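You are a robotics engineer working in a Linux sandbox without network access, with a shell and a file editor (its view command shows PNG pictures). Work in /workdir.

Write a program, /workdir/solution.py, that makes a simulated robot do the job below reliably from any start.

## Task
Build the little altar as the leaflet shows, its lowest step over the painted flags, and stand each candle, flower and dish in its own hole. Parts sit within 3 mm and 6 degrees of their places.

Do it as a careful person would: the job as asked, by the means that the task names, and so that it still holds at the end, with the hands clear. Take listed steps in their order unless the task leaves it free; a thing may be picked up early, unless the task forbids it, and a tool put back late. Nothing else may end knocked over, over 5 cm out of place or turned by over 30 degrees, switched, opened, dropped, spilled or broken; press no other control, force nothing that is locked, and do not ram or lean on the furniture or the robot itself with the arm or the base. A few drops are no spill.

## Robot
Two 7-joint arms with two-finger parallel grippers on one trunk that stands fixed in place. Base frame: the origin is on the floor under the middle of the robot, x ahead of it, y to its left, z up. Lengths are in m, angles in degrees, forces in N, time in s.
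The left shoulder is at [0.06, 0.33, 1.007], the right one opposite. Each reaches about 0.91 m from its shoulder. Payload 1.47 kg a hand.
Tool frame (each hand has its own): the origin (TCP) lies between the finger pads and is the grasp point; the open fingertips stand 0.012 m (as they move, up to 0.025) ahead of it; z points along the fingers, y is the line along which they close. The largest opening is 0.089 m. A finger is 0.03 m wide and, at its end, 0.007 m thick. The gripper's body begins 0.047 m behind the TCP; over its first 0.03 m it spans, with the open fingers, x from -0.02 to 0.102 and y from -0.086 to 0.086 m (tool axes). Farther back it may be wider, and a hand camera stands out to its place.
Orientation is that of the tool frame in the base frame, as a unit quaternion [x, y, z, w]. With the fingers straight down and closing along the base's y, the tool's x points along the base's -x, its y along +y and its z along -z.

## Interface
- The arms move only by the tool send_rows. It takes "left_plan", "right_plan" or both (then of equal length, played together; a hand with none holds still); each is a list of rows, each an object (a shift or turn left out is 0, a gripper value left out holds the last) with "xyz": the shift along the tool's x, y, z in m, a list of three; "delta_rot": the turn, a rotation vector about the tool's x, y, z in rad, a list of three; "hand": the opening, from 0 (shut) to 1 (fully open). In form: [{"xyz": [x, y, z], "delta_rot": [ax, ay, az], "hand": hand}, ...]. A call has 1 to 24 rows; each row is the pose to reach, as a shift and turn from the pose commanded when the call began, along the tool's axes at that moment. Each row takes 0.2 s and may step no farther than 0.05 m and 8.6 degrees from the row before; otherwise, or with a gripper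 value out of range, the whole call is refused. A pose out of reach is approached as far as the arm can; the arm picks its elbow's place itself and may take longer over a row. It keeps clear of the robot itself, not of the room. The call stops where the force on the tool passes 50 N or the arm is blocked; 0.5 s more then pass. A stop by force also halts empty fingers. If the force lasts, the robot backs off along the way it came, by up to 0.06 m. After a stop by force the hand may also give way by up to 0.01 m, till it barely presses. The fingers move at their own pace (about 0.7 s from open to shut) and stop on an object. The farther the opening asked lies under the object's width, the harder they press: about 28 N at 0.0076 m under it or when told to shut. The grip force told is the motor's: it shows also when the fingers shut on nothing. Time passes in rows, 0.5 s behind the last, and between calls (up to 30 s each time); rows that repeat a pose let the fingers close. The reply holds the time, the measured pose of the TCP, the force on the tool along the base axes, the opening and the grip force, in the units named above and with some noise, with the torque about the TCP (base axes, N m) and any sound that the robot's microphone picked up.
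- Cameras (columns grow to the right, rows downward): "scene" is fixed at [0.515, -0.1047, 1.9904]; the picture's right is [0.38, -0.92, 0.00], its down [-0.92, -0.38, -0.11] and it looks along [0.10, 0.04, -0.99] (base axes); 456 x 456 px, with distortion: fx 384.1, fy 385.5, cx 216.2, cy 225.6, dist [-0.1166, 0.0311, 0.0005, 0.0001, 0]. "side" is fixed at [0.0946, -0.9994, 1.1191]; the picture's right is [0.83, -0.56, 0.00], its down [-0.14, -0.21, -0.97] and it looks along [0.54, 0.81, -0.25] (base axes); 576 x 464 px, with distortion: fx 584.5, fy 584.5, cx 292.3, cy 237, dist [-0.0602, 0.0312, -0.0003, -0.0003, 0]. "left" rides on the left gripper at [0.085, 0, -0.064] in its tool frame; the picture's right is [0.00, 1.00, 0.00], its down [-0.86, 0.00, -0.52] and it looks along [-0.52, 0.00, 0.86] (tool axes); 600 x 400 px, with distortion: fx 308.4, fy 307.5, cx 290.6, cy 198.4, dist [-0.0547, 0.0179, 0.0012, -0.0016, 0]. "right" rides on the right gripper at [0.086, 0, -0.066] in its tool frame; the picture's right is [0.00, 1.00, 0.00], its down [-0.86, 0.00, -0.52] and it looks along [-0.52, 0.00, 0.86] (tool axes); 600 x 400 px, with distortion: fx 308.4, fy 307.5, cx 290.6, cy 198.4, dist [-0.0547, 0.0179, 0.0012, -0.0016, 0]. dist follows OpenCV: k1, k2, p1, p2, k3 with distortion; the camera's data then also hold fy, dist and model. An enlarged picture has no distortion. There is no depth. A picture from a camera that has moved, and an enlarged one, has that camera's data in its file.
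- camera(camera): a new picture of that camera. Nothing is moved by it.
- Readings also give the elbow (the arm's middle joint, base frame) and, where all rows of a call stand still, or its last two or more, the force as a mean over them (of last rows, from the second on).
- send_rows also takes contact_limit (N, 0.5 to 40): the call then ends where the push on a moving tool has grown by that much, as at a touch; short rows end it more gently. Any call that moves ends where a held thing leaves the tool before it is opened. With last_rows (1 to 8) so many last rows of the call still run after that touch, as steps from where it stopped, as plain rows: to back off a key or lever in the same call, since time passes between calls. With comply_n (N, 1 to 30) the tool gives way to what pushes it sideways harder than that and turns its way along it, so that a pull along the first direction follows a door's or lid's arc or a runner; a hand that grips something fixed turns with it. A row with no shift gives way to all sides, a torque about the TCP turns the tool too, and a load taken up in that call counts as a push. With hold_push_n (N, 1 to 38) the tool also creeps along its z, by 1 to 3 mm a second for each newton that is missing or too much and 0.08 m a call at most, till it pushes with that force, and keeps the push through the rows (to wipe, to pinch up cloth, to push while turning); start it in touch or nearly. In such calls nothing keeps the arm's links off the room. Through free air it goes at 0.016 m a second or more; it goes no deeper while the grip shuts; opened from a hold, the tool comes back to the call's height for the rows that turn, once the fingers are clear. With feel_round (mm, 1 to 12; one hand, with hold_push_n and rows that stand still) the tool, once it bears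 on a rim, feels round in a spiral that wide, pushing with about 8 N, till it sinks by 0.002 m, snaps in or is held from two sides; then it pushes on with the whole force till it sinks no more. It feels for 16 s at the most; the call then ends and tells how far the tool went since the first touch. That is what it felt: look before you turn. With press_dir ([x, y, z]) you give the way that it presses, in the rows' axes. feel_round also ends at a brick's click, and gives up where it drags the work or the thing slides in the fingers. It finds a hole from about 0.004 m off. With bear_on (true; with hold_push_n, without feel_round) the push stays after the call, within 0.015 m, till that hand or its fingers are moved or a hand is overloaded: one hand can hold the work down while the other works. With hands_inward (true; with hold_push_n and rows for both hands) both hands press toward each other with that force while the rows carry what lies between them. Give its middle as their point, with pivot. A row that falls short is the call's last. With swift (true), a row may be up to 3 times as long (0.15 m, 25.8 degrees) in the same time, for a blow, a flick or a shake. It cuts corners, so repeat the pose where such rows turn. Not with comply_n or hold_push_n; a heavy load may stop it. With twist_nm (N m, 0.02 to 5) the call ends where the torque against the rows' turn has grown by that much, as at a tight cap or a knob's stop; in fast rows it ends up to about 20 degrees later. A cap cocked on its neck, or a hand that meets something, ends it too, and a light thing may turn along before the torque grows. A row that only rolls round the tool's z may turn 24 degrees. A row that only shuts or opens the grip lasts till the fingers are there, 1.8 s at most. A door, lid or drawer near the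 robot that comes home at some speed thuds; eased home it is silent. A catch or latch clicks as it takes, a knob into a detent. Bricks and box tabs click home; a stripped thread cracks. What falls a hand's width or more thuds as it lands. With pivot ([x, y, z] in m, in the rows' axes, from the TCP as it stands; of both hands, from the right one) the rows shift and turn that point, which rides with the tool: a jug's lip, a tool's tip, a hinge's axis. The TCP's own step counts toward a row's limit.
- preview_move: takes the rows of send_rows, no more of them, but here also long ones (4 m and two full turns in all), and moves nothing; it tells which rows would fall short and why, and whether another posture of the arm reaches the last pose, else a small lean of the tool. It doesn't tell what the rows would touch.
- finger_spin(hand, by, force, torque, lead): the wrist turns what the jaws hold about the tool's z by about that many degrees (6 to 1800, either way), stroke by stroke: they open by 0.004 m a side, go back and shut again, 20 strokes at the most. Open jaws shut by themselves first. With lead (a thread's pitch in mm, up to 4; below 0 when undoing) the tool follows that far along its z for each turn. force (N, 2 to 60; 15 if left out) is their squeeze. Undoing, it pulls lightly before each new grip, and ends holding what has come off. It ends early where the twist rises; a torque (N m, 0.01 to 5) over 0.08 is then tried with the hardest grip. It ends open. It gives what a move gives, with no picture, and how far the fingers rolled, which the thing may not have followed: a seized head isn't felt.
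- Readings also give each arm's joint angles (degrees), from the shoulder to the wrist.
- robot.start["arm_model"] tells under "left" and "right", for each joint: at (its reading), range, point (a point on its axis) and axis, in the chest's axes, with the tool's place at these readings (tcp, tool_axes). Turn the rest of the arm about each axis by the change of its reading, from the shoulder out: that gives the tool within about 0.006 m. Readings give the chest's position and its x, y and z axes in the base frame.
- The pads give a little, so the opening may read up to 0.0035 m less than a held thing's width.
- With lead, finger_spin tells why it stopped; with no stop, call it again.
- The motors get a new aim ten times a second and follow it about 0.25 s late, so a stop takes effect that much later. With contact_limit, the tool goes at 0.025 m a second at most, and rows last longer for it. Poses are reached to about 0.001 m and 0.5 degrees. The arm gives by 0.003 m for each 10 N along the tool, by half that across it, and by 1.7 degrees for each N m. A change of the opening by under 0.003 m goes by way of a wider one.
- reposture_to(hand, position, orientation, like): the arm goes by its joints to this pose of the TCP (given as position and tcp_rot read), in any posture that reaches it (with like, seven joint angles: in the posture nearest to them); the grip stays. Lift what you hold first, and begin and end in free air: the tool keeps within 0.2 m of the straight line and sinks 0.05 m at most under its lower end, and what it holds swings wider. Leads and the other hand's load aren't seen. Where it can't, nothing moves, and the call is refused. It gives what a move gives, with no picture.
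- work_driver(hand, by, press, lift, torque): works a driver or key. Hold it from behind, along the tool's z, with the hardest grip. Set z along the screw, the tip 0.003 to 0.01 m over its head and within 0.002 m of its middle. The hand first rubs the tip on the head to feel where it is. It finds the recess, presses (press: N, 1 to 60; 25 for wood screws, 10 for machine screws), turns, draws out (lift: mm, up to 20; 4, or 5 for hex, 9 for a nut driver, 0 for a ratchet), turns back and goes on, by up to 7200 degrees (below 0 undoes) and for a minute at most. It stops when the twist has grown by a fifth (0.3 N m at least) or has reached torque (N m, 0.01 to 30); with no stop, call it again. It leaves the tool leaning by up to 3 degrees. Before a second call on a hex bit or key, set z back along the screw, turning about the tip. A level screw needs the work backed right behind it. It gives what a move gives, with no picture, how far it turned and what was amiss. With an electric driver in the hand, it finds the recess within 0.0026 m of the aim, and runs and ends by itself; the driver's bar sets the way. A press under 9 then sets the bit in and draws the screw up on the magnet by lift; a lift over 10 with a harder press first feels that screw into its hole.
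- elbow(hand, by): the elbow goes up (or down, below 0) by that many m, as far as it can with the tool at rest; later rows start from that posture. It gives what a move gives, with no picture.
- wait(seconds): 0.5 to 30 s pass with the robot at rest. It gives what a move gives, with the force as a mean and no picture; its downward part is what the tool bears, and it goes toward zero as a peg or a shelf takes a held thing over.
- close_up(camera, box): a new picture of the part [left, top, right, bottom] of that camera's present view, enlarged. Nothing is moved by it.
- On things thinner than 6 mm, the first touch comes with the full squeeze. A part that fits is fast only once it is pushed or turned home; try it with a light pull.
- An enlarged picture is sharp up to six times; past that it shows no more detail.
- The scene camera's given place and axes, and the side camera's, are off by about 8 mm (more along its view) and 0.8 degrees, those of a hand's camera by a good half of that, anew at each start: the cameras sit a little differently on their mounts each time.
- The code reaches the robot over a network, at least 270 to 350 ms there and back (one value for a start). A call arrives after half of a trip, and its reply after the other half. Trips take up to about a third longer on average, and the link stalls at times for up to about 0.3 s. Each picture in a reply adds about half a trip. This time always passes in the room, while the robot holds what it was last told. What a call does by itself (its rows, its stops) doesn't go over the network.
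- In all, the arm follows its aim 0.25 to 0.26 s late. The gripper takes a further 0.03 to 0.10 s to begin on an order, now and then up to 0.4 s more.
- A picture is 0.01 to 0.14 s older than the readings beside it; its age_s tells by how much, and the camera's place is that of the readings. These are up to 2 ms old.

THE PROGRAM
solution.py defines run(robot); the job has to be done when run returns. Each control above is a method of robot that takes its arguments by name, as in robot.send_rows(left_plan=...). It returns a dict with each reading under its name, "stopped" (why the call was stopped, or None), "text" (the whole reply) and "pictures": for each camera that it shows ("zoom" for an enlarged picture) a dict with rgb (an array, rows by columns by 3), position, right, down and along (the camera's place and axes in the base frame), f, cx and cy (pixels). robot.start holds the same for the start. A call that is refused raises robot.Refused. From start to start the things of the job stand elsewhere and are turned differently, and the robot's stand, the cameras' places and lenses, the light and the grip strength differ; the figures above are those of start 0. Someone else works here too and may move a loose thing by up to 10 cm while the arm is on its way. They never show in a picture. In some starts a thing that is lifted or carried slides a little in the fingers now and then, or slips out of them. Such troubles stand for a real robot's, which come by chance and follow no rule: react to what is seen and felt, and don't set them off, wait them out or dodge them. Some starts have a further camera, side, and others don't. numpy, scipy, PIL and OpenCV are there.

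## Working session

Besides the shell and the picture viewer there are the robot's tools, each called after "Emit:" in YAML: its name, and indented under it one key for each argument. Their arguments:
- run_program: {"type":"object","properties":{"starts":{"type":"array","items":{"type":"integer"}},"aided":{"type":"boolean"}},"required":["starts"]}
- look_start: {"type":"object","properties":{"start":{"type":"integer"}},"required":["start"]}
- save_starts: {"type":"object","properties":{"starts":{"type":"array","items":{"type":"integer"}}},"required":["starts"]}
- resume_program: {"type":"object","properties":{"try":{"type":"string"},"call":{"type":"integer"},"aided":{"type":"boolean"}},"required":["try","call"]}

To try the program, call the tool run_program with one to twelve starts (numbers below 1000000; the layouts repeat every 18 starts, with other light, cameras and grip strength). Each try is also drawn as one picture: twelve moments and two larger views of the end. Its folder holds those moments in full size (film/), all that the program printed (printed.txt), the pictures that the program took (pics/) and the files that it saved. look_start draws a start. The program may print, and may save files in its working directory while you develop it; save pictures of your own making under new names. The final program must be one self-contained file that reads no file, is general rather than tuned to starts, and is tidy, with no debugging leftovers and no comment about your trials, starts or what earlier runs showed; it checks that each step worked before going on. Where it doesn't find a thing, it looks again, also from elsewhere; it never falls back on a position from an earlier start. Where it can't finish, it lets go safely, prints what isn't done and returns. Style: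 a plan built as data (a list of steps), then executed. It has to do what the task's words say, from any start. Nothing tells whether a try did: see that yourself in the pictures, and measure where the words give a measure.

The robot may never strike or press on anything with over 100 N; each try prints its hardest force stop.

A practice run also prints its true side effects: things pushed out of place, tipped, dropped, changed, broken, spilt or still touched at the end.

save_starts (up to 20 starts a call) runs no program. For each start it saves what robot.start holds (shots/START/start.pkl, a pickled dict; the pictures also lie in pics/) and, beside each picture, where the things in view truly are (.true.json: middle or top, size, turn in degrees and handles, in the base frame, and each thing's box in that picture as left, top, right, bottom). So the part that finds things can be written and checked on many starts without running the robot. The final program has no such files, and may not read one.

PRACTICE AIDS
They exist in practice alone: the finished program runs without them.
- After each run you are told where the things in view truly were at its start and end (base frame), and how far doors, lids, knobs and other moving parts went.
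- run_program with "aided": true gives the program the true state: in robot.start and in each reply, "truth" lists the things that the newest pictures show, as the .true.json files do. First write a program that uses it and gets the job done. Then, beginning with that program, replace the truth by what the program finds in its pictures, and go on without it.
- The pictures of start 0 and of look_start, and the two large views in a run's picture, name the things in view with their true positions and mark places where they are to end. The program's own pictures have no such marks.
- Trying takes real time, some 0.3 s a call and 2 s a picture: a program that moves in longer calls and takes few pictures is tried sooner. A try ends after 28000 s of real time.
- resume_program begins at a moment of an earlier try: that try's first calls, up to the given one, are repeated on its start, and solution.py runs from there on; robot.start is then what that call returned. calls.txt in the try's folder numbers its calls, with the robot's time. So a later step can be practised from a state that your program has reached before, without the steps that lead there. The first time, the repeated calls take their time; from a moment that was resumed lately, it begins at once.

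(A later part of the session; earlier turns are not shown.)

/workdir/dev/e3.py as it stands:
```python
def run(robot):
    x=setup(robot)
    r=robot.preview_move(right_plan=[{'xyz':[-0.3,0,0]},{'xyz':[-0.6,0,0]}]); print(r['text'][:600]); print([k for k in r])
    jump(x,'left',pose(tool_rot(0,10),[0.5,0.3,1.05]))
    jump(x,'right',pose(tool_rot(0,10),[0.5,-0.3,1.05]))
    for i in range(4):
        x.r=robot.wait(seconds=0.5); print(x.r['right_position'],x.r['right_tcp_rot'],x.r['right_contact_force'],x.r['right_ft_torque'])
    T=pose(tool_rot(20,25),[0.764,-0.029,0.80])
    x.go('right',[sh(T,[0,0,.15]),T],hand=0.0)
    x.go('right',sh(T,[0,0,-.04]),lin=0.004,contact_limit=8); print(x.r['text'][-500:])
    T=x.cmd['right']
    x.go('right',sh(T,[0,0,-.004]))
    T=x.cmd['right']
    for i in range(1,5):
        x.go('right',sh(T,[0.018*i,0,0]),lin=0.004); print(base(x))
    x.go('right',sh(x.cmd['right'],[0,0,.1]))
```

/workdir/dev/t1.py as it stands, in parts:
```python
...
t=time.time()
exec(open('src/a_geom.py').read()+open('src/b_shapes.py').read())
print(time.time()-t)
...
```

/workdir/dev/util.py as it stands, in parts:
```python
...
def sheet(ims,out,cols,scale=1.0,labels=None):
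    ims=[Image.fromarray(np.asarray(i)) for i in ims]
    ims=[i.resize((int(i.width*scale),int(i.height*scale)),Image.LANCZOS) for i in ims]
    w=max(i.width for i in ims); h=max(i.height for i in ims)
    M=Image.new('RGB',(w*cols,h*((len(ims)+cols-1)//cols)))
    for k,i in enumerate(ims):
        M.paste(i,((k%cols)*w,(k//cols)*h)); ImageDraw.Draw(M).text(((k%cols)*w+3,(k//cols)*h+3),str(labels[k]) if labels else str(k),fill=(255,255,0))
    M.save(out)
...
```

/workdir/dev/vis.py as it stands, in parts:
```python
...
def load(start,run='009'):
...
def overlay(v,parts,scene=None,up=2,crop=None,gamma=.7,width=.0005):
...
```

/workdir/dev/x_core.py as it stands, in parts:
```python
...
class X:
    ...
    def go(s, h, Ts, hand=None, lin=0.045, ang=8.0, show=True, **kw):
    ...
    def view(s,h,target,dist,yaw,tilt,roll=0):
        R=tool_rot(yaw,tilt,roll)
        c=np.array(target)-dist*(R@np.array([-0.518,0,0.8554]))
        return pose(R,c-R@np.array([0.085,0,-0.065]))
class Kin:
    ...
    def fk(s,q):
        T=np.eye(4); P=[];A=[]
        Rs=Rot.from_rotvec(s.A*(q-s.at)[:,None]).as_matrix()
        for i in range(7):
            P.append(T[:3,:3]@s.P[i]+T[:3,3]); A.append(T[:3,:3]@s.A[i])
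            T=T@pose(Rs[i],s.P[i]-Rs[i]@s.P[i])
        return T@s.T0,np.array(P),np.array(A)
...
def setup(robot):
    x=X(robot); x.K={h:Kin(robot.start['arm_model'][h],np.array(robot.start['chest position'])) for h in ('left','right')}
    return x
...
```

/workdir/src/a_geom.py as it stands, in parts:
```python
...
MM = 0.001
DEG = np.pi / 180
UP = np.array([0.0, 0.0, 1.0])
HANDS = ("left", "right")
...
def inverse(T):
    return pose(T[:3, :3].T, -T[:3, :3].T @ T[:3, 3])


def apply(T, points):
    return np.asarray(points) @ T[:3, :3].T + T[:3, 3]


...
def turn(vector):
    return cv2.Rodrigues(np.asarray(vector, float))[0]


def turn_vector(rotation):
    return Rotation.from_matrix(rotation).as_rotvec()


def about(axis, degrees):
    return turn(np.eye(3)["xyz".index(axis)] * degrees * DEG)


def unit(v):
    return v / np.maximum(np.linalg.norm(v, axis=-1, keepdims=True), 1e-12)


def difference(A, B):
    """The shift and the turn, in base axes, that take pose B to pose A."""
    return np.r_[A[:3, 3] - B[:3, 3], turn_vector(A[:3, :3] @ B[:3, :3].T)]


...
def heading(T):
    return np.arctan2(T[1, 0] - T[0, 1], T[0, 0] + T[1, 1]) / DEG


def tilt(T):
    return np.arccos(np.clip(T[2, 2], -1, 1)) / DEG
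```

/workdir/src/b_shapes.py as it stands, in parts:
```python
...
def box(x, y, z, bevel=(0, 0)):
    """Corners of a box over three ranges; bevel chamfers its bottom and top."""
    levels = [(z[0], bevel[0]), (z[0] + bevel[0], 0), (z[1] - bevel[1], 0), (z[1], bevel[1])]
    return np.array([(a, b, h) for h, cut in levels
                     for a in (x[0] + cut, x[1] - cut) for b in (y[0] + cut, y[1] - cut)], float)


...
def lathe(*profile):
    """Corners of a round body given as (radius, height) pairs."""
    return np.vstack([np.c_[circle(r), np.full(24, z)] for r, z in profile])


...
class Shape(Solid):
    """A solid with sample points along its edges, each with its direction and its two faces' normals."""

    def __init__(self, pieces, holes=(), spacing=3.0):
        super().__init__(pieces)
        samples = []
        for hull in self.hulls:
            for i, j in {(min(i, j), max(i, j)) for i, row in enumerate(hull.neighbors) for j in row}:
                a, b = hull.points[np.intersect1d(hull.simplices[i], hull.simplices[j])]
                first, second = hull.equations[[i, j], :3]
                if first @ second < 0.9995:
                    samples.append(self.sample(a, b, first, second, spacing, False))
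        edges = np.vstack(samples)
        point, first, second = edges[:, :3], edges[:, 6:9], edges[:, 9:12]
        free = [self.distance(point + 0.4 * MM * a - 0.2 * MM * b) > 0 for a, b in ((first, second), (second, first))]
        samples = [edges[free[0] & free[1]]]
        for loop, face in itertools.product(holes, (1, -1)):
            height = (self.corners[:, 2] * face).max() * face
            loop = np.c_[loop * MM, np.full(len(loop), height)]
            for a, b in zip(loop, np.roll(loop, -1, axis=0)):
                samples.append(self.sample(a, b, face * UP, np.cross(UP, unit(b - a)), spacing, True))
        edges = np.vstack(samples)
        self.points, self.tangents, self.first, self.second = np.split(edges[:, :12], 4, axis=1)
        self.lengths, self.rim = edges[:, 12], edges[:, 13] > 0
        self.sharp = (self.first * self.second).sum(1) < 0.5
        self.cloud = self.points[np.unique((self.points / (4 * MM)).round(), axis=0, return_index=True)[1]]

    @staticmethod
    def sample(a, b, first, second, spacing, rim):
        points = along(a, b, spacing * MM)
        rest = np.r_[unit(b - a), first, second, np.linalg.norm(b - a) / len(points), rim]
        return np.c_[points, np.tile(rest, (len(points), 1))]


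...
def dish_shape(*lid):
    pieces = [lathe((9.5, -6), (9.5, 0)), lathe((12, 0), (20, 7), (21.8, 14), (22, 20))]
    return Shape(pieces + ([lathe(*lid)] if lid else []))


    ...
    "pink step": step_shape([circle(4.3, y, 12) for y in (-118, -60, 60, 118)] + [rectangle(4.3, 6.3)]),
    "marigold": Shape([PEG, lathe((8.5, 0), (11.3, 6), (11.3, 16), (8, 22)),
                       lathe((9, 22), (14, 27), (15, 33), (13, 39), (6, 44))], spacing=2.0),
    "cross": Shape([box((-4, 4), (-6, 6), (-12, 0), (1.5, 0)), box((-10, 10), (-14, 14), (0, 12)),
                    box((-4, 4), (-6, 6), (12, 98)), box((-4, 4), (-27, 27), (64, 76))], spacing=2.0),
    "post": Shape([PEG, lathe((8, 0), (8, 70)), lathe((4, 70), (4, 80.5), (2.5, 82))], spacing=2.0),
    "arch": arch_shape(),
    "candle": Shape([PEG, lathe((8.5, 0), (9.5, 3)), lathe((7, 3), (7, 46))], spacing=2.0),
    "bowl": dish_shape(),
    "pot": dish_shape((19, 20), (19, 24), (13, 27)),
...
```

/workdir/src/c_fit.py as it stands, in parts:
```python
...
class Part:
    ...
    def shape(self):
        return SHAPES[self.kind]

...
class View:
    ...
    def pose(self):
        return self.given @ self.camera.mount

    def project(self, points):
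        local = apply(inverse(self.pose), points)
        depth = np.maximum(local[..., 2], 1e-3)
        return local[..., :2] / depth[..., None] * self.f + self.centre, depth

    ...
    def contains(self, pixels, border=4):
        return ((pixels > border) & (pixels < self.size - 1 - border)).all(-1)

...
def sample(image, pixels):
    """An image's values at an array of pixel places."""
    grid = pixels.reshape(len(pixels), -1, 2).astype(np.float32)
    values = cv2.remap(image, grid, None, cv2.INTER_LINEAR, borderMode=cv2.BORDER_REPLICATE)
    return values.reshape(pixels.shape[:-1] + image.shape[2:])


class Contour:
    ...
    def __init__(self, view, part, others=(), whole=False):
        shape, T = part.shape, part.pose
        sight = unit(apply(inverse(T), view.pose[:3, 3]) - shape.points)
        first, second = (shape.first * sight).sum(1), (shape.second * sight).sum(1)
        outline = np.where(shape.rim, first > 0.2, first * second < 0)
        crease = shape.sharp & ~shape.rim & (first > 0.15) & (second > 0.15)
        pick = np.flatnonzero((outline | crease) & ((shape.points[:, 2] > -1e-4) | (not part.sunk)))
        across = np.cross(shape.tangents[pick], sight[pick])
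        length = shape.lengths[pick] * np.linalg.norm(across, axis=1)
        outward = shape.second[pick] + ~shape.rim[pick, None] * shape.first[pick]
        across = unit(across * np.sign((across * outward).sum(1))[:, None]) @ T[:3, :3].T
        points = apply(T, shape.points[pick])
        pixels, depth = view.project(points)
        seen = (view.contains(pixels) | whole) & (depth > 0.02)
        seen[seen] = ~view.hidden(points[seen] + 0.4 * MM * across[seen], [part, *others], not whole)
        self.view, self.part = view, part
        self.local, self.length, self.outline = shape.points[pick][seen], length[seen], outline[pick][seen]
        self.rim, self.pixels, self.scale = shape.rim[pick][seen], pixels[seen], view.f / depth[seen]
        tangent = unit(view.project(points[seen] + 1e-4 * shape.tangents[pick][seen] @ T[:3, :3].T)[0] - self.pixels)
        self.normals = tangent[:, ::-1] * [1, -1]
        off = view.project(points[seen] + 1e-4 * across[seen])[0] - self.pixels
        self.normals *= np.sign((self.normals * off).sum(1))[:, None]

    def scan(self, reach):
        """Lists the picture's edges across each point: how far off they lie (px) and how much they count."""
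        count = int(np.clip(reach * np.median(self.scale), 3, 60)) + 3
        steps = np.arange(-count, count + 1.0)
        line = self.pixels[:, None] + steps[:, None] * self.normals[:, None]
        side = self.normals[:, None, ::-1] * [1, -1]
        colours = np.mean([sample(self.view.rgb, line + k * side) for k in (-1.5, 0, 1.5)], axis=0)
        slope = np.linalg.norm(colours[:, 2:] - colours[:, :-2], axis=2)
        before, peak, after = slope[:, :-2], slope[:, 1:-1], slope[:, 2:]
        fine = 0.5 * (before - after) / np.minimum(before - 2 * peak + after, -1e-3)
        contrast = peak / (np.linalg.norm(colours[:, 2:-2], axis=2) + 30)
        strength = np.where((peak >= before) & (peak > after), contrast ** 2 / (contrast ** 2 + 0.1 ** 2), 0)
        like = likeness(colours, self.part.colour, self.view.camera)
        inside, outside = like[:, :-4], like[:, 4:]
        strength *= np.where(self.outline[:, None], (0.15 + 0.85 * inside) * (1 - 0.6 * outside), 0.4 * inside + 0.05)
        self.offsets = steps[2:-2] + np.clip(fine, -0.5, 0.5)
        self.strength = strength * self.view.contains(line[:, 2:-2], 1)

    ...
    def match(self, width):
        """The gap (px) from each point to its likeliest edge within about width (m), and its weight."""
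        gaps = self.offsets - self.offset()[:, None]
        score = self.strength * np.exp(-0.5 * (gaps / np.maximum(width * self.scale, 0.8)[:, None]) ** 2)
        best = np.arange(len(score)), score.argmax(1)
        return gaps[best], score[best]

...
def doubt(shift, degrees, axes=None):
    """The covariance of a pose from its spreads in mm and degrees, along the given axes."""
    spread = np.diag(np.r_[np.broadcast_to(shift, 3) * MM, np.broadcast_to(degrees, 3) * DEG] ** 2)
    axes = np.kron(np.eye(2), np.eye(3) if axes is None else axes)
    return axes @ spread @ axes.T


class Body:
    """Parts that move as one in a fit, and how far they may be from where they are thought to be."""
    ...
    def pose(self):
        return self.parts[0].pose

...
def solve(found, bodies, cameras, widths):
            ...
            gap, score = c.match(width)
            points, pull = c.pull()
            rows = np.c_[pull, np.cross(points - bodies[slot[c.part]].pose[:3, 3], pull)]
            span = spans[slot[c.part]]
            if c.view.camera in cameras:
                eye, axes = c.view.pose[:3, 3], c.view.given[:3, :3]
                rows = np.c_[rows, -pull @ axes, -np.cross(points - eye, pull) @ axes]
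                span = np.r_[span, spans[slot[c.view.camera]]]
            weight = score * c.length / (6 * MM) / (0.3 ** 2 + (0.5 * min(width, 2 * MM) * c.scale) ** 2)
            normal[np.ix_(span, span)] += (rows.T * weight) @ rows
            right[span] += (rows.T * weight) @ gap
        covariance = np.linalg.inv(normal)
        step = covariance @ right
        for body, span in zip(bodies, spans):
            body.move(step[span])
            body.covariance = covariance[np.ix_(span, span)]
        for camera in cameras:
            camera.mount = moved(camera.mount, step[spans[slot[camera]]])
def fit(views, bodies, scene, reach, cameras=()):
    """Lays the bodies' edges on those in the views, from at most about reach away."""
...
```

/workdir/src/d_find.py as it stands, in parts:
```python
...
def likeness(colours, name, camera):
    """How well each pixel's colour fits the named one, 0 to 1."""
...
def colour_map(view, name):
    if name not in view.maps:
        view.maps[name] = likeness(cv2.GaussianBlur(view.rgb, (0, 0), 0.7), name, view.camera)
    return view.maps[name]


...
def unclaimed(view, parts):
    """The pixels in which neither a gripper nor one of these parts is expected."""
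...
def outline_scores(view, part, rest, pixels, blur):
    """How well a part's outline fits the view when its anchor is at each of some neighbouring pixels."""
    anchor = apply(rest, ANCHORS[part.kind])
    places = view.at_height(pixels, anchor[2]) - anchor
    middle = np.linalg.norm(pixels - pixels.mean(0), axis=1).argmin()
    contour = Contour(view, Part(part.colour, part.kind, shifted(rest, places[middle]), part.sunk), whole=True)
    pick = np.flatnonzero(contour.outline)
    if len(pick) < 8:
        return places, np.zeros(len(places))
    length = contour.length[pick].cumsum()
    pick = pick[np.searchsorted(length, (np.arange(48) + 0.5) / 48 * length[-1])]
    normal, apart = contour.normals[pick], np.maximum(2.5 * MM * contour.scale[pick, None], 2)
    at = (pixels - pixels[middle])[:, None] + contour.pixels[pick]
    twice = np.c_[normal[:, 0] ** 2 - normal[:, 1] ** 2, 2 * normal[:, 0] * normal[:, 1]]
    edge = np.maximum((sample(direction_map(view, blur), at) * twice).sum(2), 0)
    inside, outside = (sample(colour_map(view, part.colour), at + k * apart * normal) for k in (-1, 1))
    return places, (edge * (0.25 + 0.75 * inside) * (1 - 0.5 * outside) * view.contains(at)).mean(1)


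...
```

View /workdir/v/a.png

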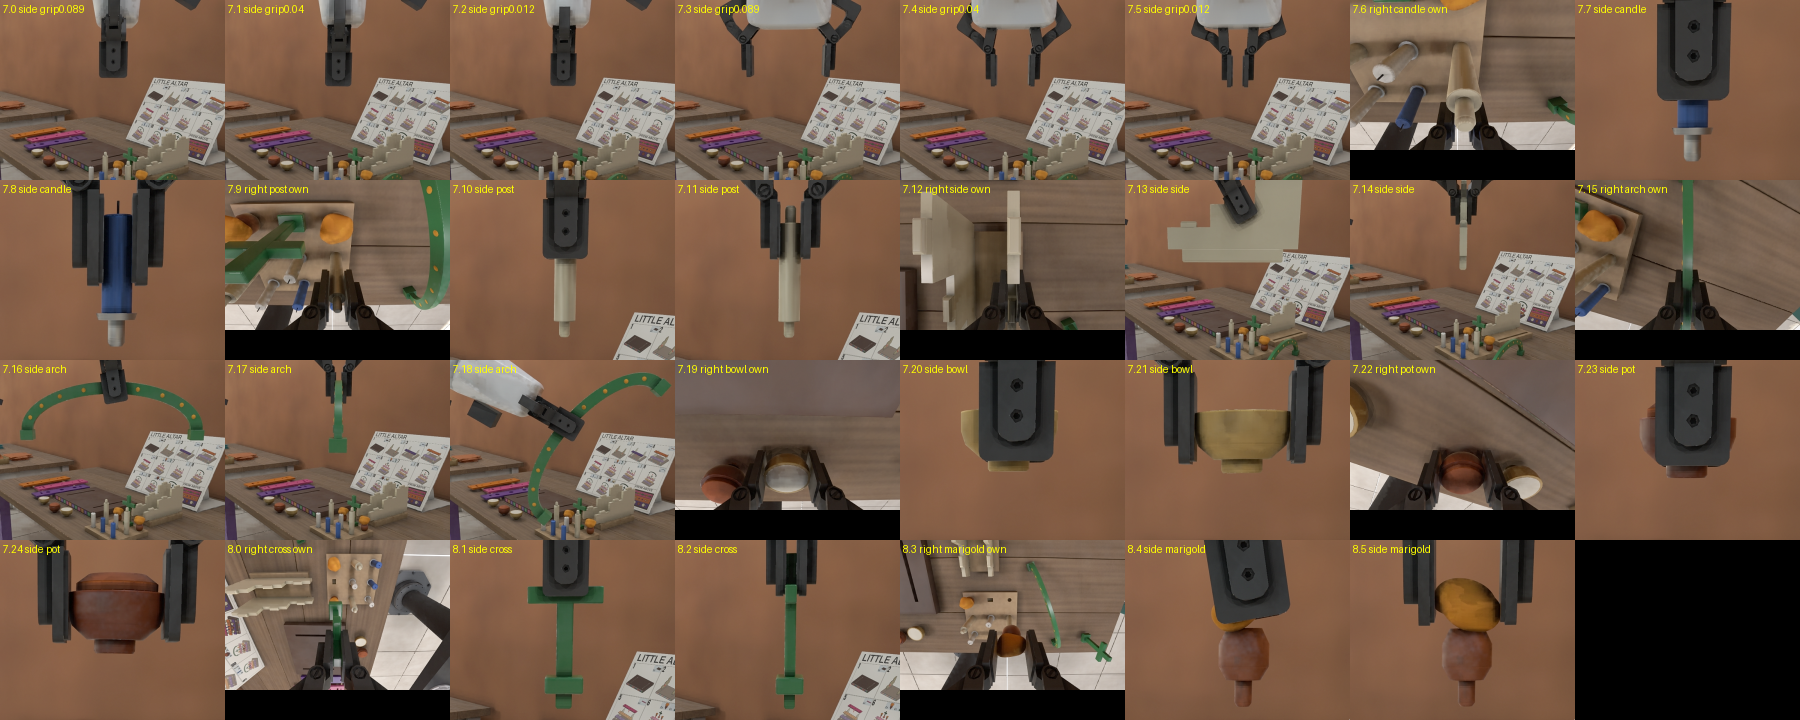

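```bash
cd /workdir && python3 - <<'E'
s=open('src/b_shapes.py').read()
s=s.replace('''    """A solid with sample points along its edges, each with its direction and its two faces' normals."""

    def __init__(self, pieces, holes=(), spacing=3.0):
        super().__init__(pieces)
        samples = []
        for hull in self.hulls:''','''    """A solid with sample points along its edges, each with its direction and its two faces' normals.

    paints names the colours of the first pieces where they aren't the part's own; lumpy is the number of
    a piece whose real form follows the model only roughly.
    """

    def __init__(self, pieces, holes=(), spacing=3.0, paints=(), lumpy=None):
        super().__init__(pieces)
        samples = []
        for number, hull in enumerate(self.hulls):''')
s=s.replace("self.sample(a, b, first, second, spacing, False)","self.sample(a, b, first, second, spacing, number)")
s=s.replace("np.cross(UP, unit(b - a)), spacing, True)","np.cross(UP, unit(b - a)), spacing, -1)")
s=s.replace('''        self.lengths, self.rim = edges[:, 12], edges[:, 13] > 0
''','''        self.lengths, piece = edges[:, 12], edges[:, 13].astype(int)
        self.rim, self.lumpy = piece < 0, piece == lumpy
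        self.paint = np.array([*paints, *[""] * len(pieces)])[piece]
''')
s=s.replace("def sample(a, b, first, second, spacing, rim):","def sample(a, b, first, second, spacing, piece):").replace("len(points), rim]","len(points), piece]")
s=s.replace('''lathe((9, 22), (14, 27), (15, 33), (13, 39), (6, 44))], spacing=2.0),''','''lathe((9, 22), (14, 27), (15, 33), (13, 39), (6, 44))],
                      spacing=2.0, paints=("red", "red"), lumpy=2),''')
s=s.replace('''lathe((7, 3), (7, 46))], spacing=2.0),''','''lathe((7, 3), (7, 46))],
                    spacing=2.0, paints=("white", "white")),''')
open('src/b_shapes.py','w').write(s)
s=open('src/c_fit.py').read()
s=s.replace('''        self.view, self.part = view, part
        self.local, self.length, self.outline = shape.points[pick][seen], length[seen], outline[pick][seen]
        self.rim, self.pixels, self.scale = shape.rim[pick][seen], pixels[seen], view.f / depth[seen]
        tangent = unit(view.project(points[seen] + 1e-4 * shape.tangents[pick][seen] @ T[:3, :3].T)[0] - self.pixels)
''','''        self.view, self.part, pick = view, part, pick[seen]
        self.local, self.outline, self.paint = shape.points[pick], outline[pick], shape.paint[pick]
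        self.length, self.pixels, self.scale = length[seen], pixels[seen], view.f / depth[seen]
        self.slack = np.where(shape.lumpy[pick], 2.5 * MM, 0)
        tangent = unit(view.project(points[seen] + 1e-4 * shape.tangents[pick] @ T[:3, :3].T)[0] - self.pixels)
''')
s=s.replace('''        like = likeness(colours, self.part.colour, self.view.camera)
''','''        like = np.zeros(colours.shape[:2])
        for paint in np.unique(self.paint):
            these = self.paint == paint
            like[these] = likeness(colours[these], paint or self.part.colour, self.view.camera)
''')
s=s.replace("count = int(np.clip(reach * np.median(self.scale), 3, 60)) + 3","count = int(np.clip((reach + self.slack.max()) * np.median(self.scale), 3, 70)) + 3")
s=s.replace("np.maximum(width * self.scale, 0.8)[:, None]","np.maximum((width + self.slack) * self.scale, 0.8)[:, None]")
s=s.replace("            weight = score * c.length / (6 * MM) / (0.3 ** 2 + (0.5 * min(width, 2 * MM) * c.scale) ** 2)\n","            noise = (0.5 * min(width, 2 * MM) + c.slack) * c.scale\n            weight = score * c.length / (6 * MM) / (0.3 ** 2 + noise ** 2)\n")
open('src/c_fit.py','w').write(s)
s=open('src/d_find.py').read()
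s=s.replace('''    inside, outside = (sample(colour_map(view, part.colour), at + k * apart * normal) for k in (-1, 1))
''','''    inside, outside = (sample(colour_map(view, part.colour), at + k * apart * normal) for k in (-1, 1))
    inside = np.where(contour.paint[pick] == "", inside, 0.5)
''')
open('src/d_find.py','w').write(s)
E
cat > dev/t8.py <<'E'
exec(''.join(open('src/'+f).read() for f in ('a_geom.py','b_shapes.py','c_fit.py','d_find.py'))+open('dev/vis.py').read())
V7,c7=load(0,'007'); V8,c8=load(0,'008')
for c in (*c7.values(),*c8.values()): c.table_colour=np.array([85,66,52.],np.float32)
ims=[]
for v,col,kind,dz,yaw in [(V7[7],'blue','candle',41,0),(V7[8],'blue','candle',41,0),(V7[11],'wood','post',69,0),(V7[21],'cream','bowl',22,0),(V7[24],'red','pot',22,0),(V8[5],'yellow','marigold',51,0),(V8[1],'green','cross',94,90),(V7[16],'green','arch',75,90)]:
    T=v.log['T']['right']; bl=v.blockers; v.blockers=[]
    R=np.array([T[:3,1],np.cross(UP,T[:3,1]),UP]).T
    best=None
    for dy in (-8,0,8):
      for dx in (-8,0,8):
        p=Part(col,kind,pose(R,T[:3,3]-UP*dz*MM+v.pose[:3,0]*dx*MM+UP*dy*MM),False)
        fit([v],[Body([p],doubt([9,9,2],[1,1,.3],v.pose[:3,:3]))],[],.008)
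        if best is None or p.support>best.support: best=p
    p=best; fit([v],[Body([p],doubt([9,9,3],[1,1,1],v.pose[:3,:3]))],[],.002)
    print(kind,'%.2f'%p.support,(p.pose[:3,3]-T[:3,3])@v.pose[:3,:3]*1e3,tilt(p.pose))
    u=v.project(p.cloud)[0]; lo=u.min(0)-15; hi=u.max(0)+15; up=min(450/(hi-lo)[0]*(2 if kind=='arch' else 1),600/(hi-lo)[1])
    ims.append(overlay(v,[p],up=up,crop=[*lo,*hi],width=.0003))
sheet([i[:600,:450] for i in ims],'v/a.png',4)
E
python3 dev/t8.py
```

```text
candle 0.42 [ 2.58 39.63 11.37] 0.6312915970977904
candle 0.55 [ 2.66 39.12 12.74] 0.42657226712070767
post 0.64 [ 2.59 68.3  18.47] 0.9068087688227946
bowl 0.59 [ 2.46 21.87  6.15] 0.9362544525213153
pot 0.42 [ 1.67 23.19  3.71] 1.0302623648483569
marigold 0.48 [ 2.53 49.53 13.73] 0.3352789058501129
cross 0.73 [ 2.77 90.29 26.27] 0.4562509451518343
arch 0.67 [-1.27 72.71 21.72] 3.7092773156860552
```

View /workdir/v/a.png

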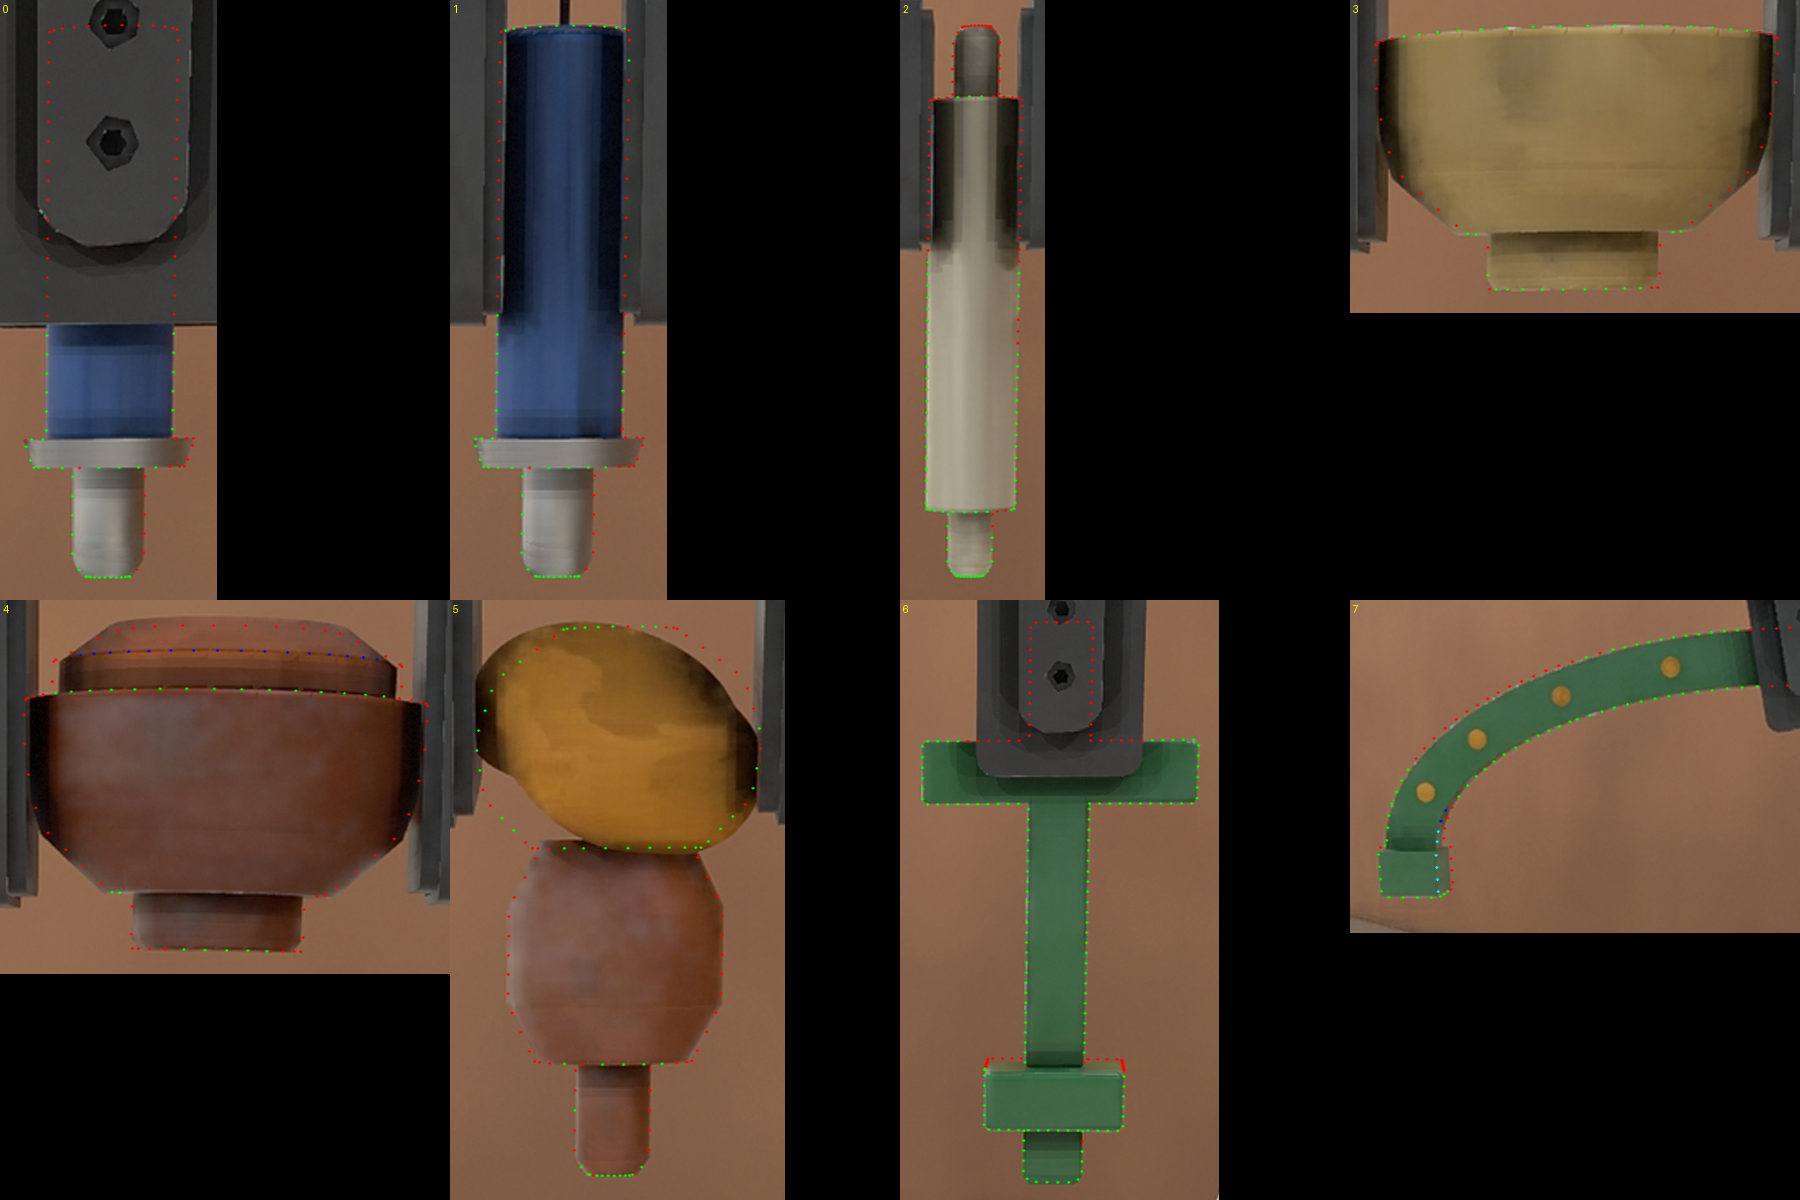

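```bash
cd /workdir && python3 - <<'E'
s=open('src/b_shapes.py').read()
s=s.replace("lathe((8.5, 0), (9.5, 3))","lathe((8.5, 0), (9, 3))")
s=s.replace("[lathe((9.5, -6), (9.5, 0)), lathe((12, 0), (20, 7), (21.8, 14), (22, 20))]","[lathe((8.5, -6), (9.5, -5), (9.5, 0)), lathe((12.5, 0), (19.5, 6), (21.6, 13), (22, 20))]")
s=s.replace("(11.3, 6), (11.3, 16)","(11, 6), (11, 16)")
s=s.replace("box((-10, 10), (-14, 14), (0, 12))","box((-10, 10), (-14, 14), (0, 10))").replace("box((-4, 4), (-6, 6), (12, 98))","box((-4, 4), (-6, 6), (10, 98))")
open('src/b_shapes.py','w').write(s)
import pickle,numpy as np
S=pickle.load(open('/workdir/shots/5/start.pkl','rb'))
for h in ('left','right'):
    m=S['arm_model'][h]; print(h,{k:m[k] for k in ('at','range')})
print(np.array(m['point']).round(3).tolist(),np.array(m['axis']).round(2).tolist())
for s in range(0,18,3):
    S=pickle.load(open(f'/workdir/shots/{s}/start.pkl','rb')); print(S['left_position'],S['left_joint angles'],S['right_position'],S['right_joint angles'],S['chest position'])
E
cat > dev/t9.py <<'E'
exec(''.join(open('src/'+f).read() for f in ('a_geom.py','b_shapes.py','c_fit.py','d_find.py'))+open('dev/vis.py').read())
ims=[]
for s in (0,9,12,67):
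    V,cams=load(s); m,ps=pickle.load(open(f'dev/cal{s}.pkl','rb')); P=[Part(*p) for p in ps]
    for k in cams: cams[k].mount=m[k]
    xs=np.arange(1.0,.45,-.004); ys=np.arange(.7,-.7,-.004)
    G=np.stack(np.meshgrid(xs,ys,[.74],indexing='ij'),-1).reshape(-1,3)
    t=time.time(); votes=np.zeros(len(G)); seen=np.zeros(len(G)); acc=np.zeros((len(G),3))
    for v in V:
        u=v.project(G)[0]; ok=v.contains(u); ok[ok]=sample(unclaimed(v,P).astype(np.float32),u[ok][None])[0]>.99
        votes[ok]+=sample(colour_map(v,'table'),u[ok][None])[0]>.3; seen[ok]+=1; acc[ok]+=sample(v.rgb,u[ok][None])[0]
    print(time.time()-t)
    a=(acc/np.maximum(seen,1)[:,None]).reshape(len(xs),-1,3).astype(np.uint8)
    b=np.where(seen[:,None]>0,(votes/np.maximum(seen,1))[:,None]*[255,255,255],[0,0,160]).reshape(len(xs),-1,3).astype(np.uint8)
    ims+=[a,b]
sheet(ims,'v/a.png',2,2.5)
E
python3 dev/t9.py
```

```text
left {'at': [52.09, -10.7, -22.85, 113.11, -4.24, 76.82, -149.43], 'range': [[-175.0, 175.0], [-116.0, 118.0], [-175.0, 175.0], [-3.0, 181.0], [-175.0, 175.0], [-95.0, 178.0], [-175.0, 175.0]]}
right {'at': [-13.27, -18.19, -30.86, 116.25, -9.29, 79.66, 138.8], 'range': [[-175.0, 175.0], [-116.0, 118.0], [-175.0, 175.0], [-3.0, 181.0], [-175.0, 175.0], [-95.0, 178.0], [-175.0, 175.0]]}
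[[0.06, -0.33, 0.0], [0.06, -0.33, 0.0], [-0.029, -0.309, 0.278], [0.006, -0.345, 0.292], [0.262, -0.585, 0.306], [0.262, -0.585, 0.306], [0.319, -0.635, 0.209]] [[0.0, 0.0, 1.0], [0.23, 0.97, 0.0], [-0.3, 0.07, 0.95], [0.67, 0.72, 0.16], [0.74, -0.65, -0.18], [0.66, 0.75, 0.0], [0.0, 0.0, -1.0]]
[0.3814, 0.0888, 1.0703] [49.6, -15.3, -11.0, 115.5, -3.0, 79.5, -140.4] [0.3238, -0.6311, 1.0469] [-46.4, -15.3, -2.1, 119.6, -0.6, 75.7, 131.7] [-0.0, 0.0001, 1.007]
[0.4516, 0.1016, 1.0083] [27.3, -4.5, 2.8, 115.1, 0.2, 69.4, -149.9] [0.3156, -0.6384, 1.0746] [-47.6, -15.2, -2.4, 115.1, -0.6, 80.1, 130.2] [0.0001, -0.0, 1.0071]
[0.3857, 0.0677, 1.0736] [40.0, -11.8, -1.0, 112.0, -0.2, 79.8, -141.0] [0.5469, -0.2868, 1.0128] [-73.2, 25.1, 91.1, 105.6, -25.9, 76.3, -155.4] [0.0001, -0.0001, 1.007]
[0.4389, 0.1469, 1.0675] [43.5, -11.8, -15.8, 112.5, -3.3, 78.9, -151.4] [0.5713, -0.316, 1.0182] [112.5, -40.3, -87.2, 98.1, -40.4, 85.6, -150.0] [0.0001, -0.0001, 1.0071]
[0.3838, 0.0773, 1.0621] [39.8, -13.3, -1.6, 115.3, -0.4, 78.0, -141.7] [0.3118, -0.6414, 1.0914] [-48.0, -15.0, -2.6, 112.1, -0.7, 82.9, 129.6] [-0.0001, 0.0001, 1.0072]
[0.4497, 0.1089, 0.9967] [27.0, -5.1, 2.5, 117.7, 0.2, 67.4, -150.6] [0.3817, -0.2614, 1.0703] [73.5, -44.3, -41.2, 125.5, -27.4, 90.6, -139.0] [0.0001, 0.0, 1.0072]
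0.5141682624816895
0.47489476203918457
0.479534387588501
0.4858424663543701
```

View /workdir/v/a.png

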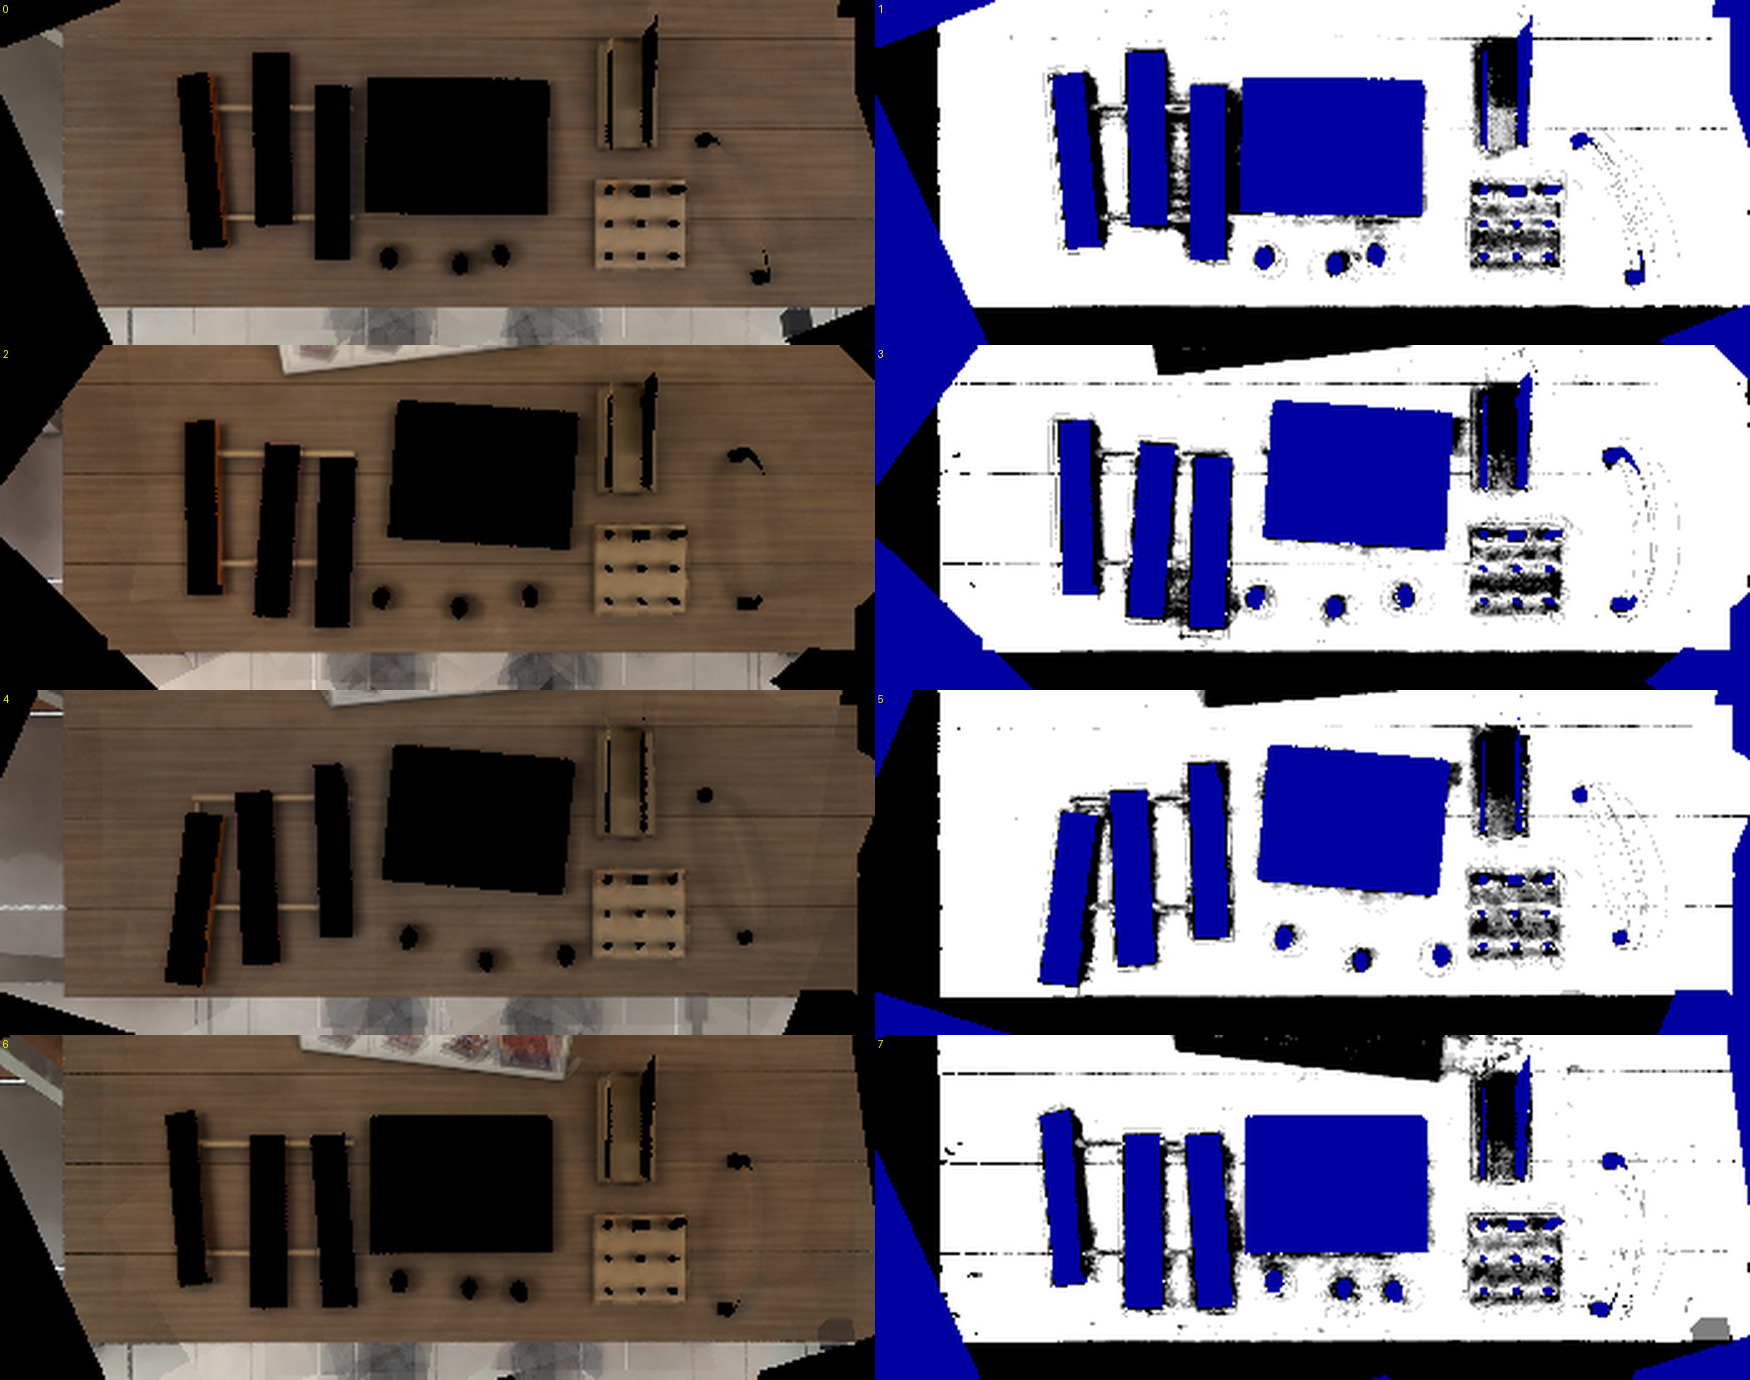

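```bash
cd /workdir && cat > src/e_arms.py <<'E'


# ---------------------------------------------------------------- the arms

SIGN = {"left": 1, "right": -1}
OTHER = {"left": "right", "right": "left"}
FULL_OPENING = 0.089
UPPER_ARM, FOREARM, WRIST_OFFSET, WRIST_TO_TOOL = 0.2977, 0.3512, 0.076, 0.2468
DOWN = np.diag([1.0, -1.0, -1.0])      # fingers down, the hand's camera on the far side


class Trouble(Exception):
    """Something didn't go as expected; the step may be tried again."""


def shoulder(hand):
    return np.array([0.06, 0.33 * SIGN[hand], 1.007])


def tool_axes(yaw, lean):
    """The tool's axes with its camera toward yaw and its fingers leaning that way by lean."""
    return about("z", yaw) @ about("y", -lean) @ DOWN


def wrap(degrees):
    return (degrees + 180) % 360 - 180


class Posture:
    """The arm's elbow-up posture for a tool pose: joint angles, elbow, wrist and the reach to spare."""

    def __init__(self, hand, T):
        z, root = T[:3, 2], shoulder(hand)
        flange = T[:3, 3] - WRIST_TO_TOOL * z
        forearm = flange - root
        for _ in range(4):
            out = unit(forearm - (forearm @ z) * z)
            self.wrist = flange - WRIST_OFFSET * out
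            line = self.wrist - root
            ahead, span = unit(line * [1, 1, 0]), np.linalg.norm(line)
            cosine = (UPPER_ARM ** 2 + span ** 2 - FOREARM ** 2) / (2 * UPPER_ARM * span)
            rise = np.arcsin(line[2] / span) + np.arccos(np.clip(cosine, -1, 1))
            self.elbow = root + UPPER_ARM * (np.cos(rise) * ahead + np.sin(rise) * UP)
            slope = np.arcsin(unit(self.wrist - self.elbow)[2]) - 12.75 * DEG
            forearm = np.cos(slope) * ahead + np.sin(slope) * UP
        self.spare = UPPER_ARM + FOREARM - span
        left, hinge, mirror = np.cross(UP, ahead), unit(np.cross(forearm, z)), -SIGN[hand]
        self.joints = np.array([
            mirror * np.arctan2(ahead[1], ahead[0]), 79.84 * DEG - rise, 0, 10.16 * DEG + rise - slope,
            mirror * np.arctan2(np.cross(left, hinge) @ forearm, left @ hinge), np.arccos(forearm @ z),
            mirror * np.arctan2(np.cross(out, T[:3, 0]) @ z, out @ T[:3, 0])]) / DEG

    @property
    def strain(self):
        """How awkward the posture is; infinite where the arm shouldn't go."""
        twist, bend, roll = np.abs(self.joints[4:])
        if self.spare < 6 * MM or twist > 80 or not 18 < bend < 150 or roll > 160:
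            return np.inf
        return max(0, 3 - self.spare / (10 * MM)) + max(0, 35 - bend) / 10 + (twist / 50) ** 2 + (roll / 140) ** 2


def arm_balls(hand, T):
    """Balls (middle, radius) that cover the hand, the wrist and the forearm."""
    posture = Posture(hand, T)
    local = np.array([(0, 32, 0, 32), (0, -32, 0, 32), (0, 42, -60, 48), (0, -42, -60, 48), (80, 0, -72, 30),
                      (0, 0, -125, 58), (0, 0, -190, 60), (0, 0, -255, 62)]) * MM
    links = [np.r_[posture.wrist + share * (posture.elbow - posture.wrist), 0.065] for share in (0, 0.25, 0.5)]
    return np.vstack([np.c_[apply(T, local[:, :3]), local[:, 3]], links])


def arms_apart(a, b):
    return (np.linalg.norm(a[:, None, :3] - b[:, :3], axis=2) - a[:, 3:] - b[:, 3]).min()


def between(hand, A, B, shift, degrees):
    """Poses from A to B in steps of at most that size; the wrist rolls the way that its joint allows."""
    ends = []
    for T in (A, B):
        axis = np.cross(-UP, T[:3, 2])
        lean = unit(axis) * np.arctan2(np.linalg.norm(axis), -T[2, 2])
        line = Posture(hand, T).wrist - shoulder(hand)
        bearing = np.arctan2(line[1], line[0]) / DEG
        yaw = bearing + wrap(heading(turn(-lean) @ T[:3, :3] @ DOWN) - bearing)
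        ends.append(np.r_[T[:3, 3], lean, yaw])
    change = ends[1] - ends[0]
    angle = np.hypot(np.linalg.norm(change[3:6]) / DEG, change[6])
    count = max(1, int(np.ceil(max(np.linalg.norm(change[:3]) / shift, angle / degrees))))
    states = ends[0] + np.arange(1, count + 1)[:, None] / count * change
    return [pose(turn(s[3:6]) @ about("z", s[6]) @ DOWN, s[:3]) for s in states]


class Arms:
    """The robot's controls, in base-frame poses. Moves are sent as steps from the measured pose."""

    def __init__(self, robot):
        self.robot, self.state = robot, dict(robot.start)

    def call(self, control, **arguments):
        reply = getattr(self.robot, control)(**arguments)
        self.state.update(reply)
        return reply

    def tool(self, hand):
        return pose(Rotation.from_quat(self.state[hand + "_tcp_rot"]).as_matrix(), self.state[hand + "_position"])

    def opening(self, hand):
        return self.state[hand + "_grip_width"]

    def play(self, hand, poses, opening=None, **options):
        """Sends the poses as rows and tells why the robot stopped, if it did."""
        origin = self.tool(hand)
        for first in range(0, len(poses), 24):
            rows = []
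            for T in poses[first:first + 24]:
                step = inverse(origin) @ T
                rows.append({"xyz": step[:3, 3].tolist(), "delta_rot": turn_vector(step[:3, :3]).tolist()})
                if opening is not None:
                    rows[-1]["hand"] = float(np.clip(opening / FULL_OPENING, 0, 1))
            reply = self.call("send_rows", **{hand + "_plan": rows}, **options)
            if reply["stopped"] or "out of reach" in reply["text"]:
                return reply["stopped"] or "out of reach"
            origin = T
        return None

    def move(self, hand, way, shift=0.04, degrees=7.5, opening=None, **options):
        """Moves through the poses of way in rows of at most that size, and comes to rest."""
        rows, last = [], self.tool(hand)
        for T in way:
            rows += between(hand, last, T, shift, degrees)
            last = T
        return self.play(hand, rows + [last] * 2, opening, **options)

    def settle(self, hand, T):
        """Takes up what a move left over."""
        for _ in range(3):
            error = difference(T, self.tool(hand))
            if np.linalg.norm(error[:3]) < 0.35 * MM and np.linalg.norm(error[3:]) < 0.15 * DEG:
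                break
            self.move(hand, [T], 8 * MM, 3.0)

    def grip(self, hand, opening):
        self.play(hand, [self.tool(hand)] * 2, opening)
        return self.opening(hand)

    def reposture(self, hand, T):
        self.call("reposture_to", hand=hand, position=T[:3, 3].tolist(), like=Posture(hand, T).joints.tolist(),
                  orientation=Rotation.from_matrix(T[:3, :3]).as_quat().tolist())

    def twisted(self, hand):
        """Whether the arm has drifted far from its elbow-up posture."""
        drift = np.abs(self.state[hand + "_joint angles"] - Posture(hand, self.tool(hand)).joints)
        return drift[2] > 50 or drift[4] > 70
E
cat > dev/t10.py <<'E'
exec(open('dev/x_core.py').read()); K0=Kin; pose0=pose
exec(''.join(open('src/'+f).read() for f in ('a_geom.py','e_arms.py')))
S=pickle.load(open('shots/0/start.pkl','rb')); rng=np.random.default_rng(0)
for h in HANDS:
    K=K0(S['arm_model'][h],np.array(S['chest position'])); E=[]
    while len(E)<40:
        T=pose(tool_axes(rng.uniform(-180,180),rng.uniform(-35,35)),[rng.uniform(.5,.8),SIGN[h]*rng.uniform(-.1,.5),rng.uniform(.78,1.05)])
        P=Posture(h,T)
        if not np.isfinite(P.strain): continue
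        F=K.fk(P.joints*DEG)[0]; d=difference(F,T); E.append([np.linalg.norm(d[:3])*1e3,np.linalg.norm(d[3:])/DEG])
    print(h,np.mean(E,0),np.max(E,0))
t=time.time(); [Posture(h,T) for _ in range(100)]; print((time.time()-t)*10,'ms')
for x in (.70,.71,.72):
  print(x,[round(Posture('right',pose(tool_axes(90,t),[x,-.07,1.005+.04])).spare*1e3) for t in (0,10,20,30,40)],[round(Posture('right',pose(tool_axes(100,t),[x,-.06,1.005+.04])).spare*1e3) for t in (0,10,20,30,40)],[round(Posture('right',pose(tool_axes(90,t),[x,-.07,1.045])).joints[4]) for t in (0,10,20,30,40)],'step',[round(Posture('left',pose(tool_axes(-90,t),[x,-.07,.87+.04])).spare*1e3) for t in (0,10,20,30,40)])
E
python3 dev/t10.py
```

```text
left [0.3664 0.2122] [2.0641 1.6856]
right [0.2415 0.1451] [3.4754 2.6706]
0.2996373176574707 ms
0.7 [-29, -12, 5, 20, 34] [-32, -22, -12, -2, 6] [0, 10, 19, 30, 40] step [-46, -23, -2, 16, 30]
0.71 [-37, -20, -4, 11, 25] [-41, -31, -21, -11, -2] [0, 10, 19, 29, 40] step [-54, -32, -10, 8, 22]
0.72 [-46, -29, -13, 3, 16] [-49, -39, -30, -20, -11] [0, 10, 19, 29, 40] step [-63, -40, -19, -1, 13]
```

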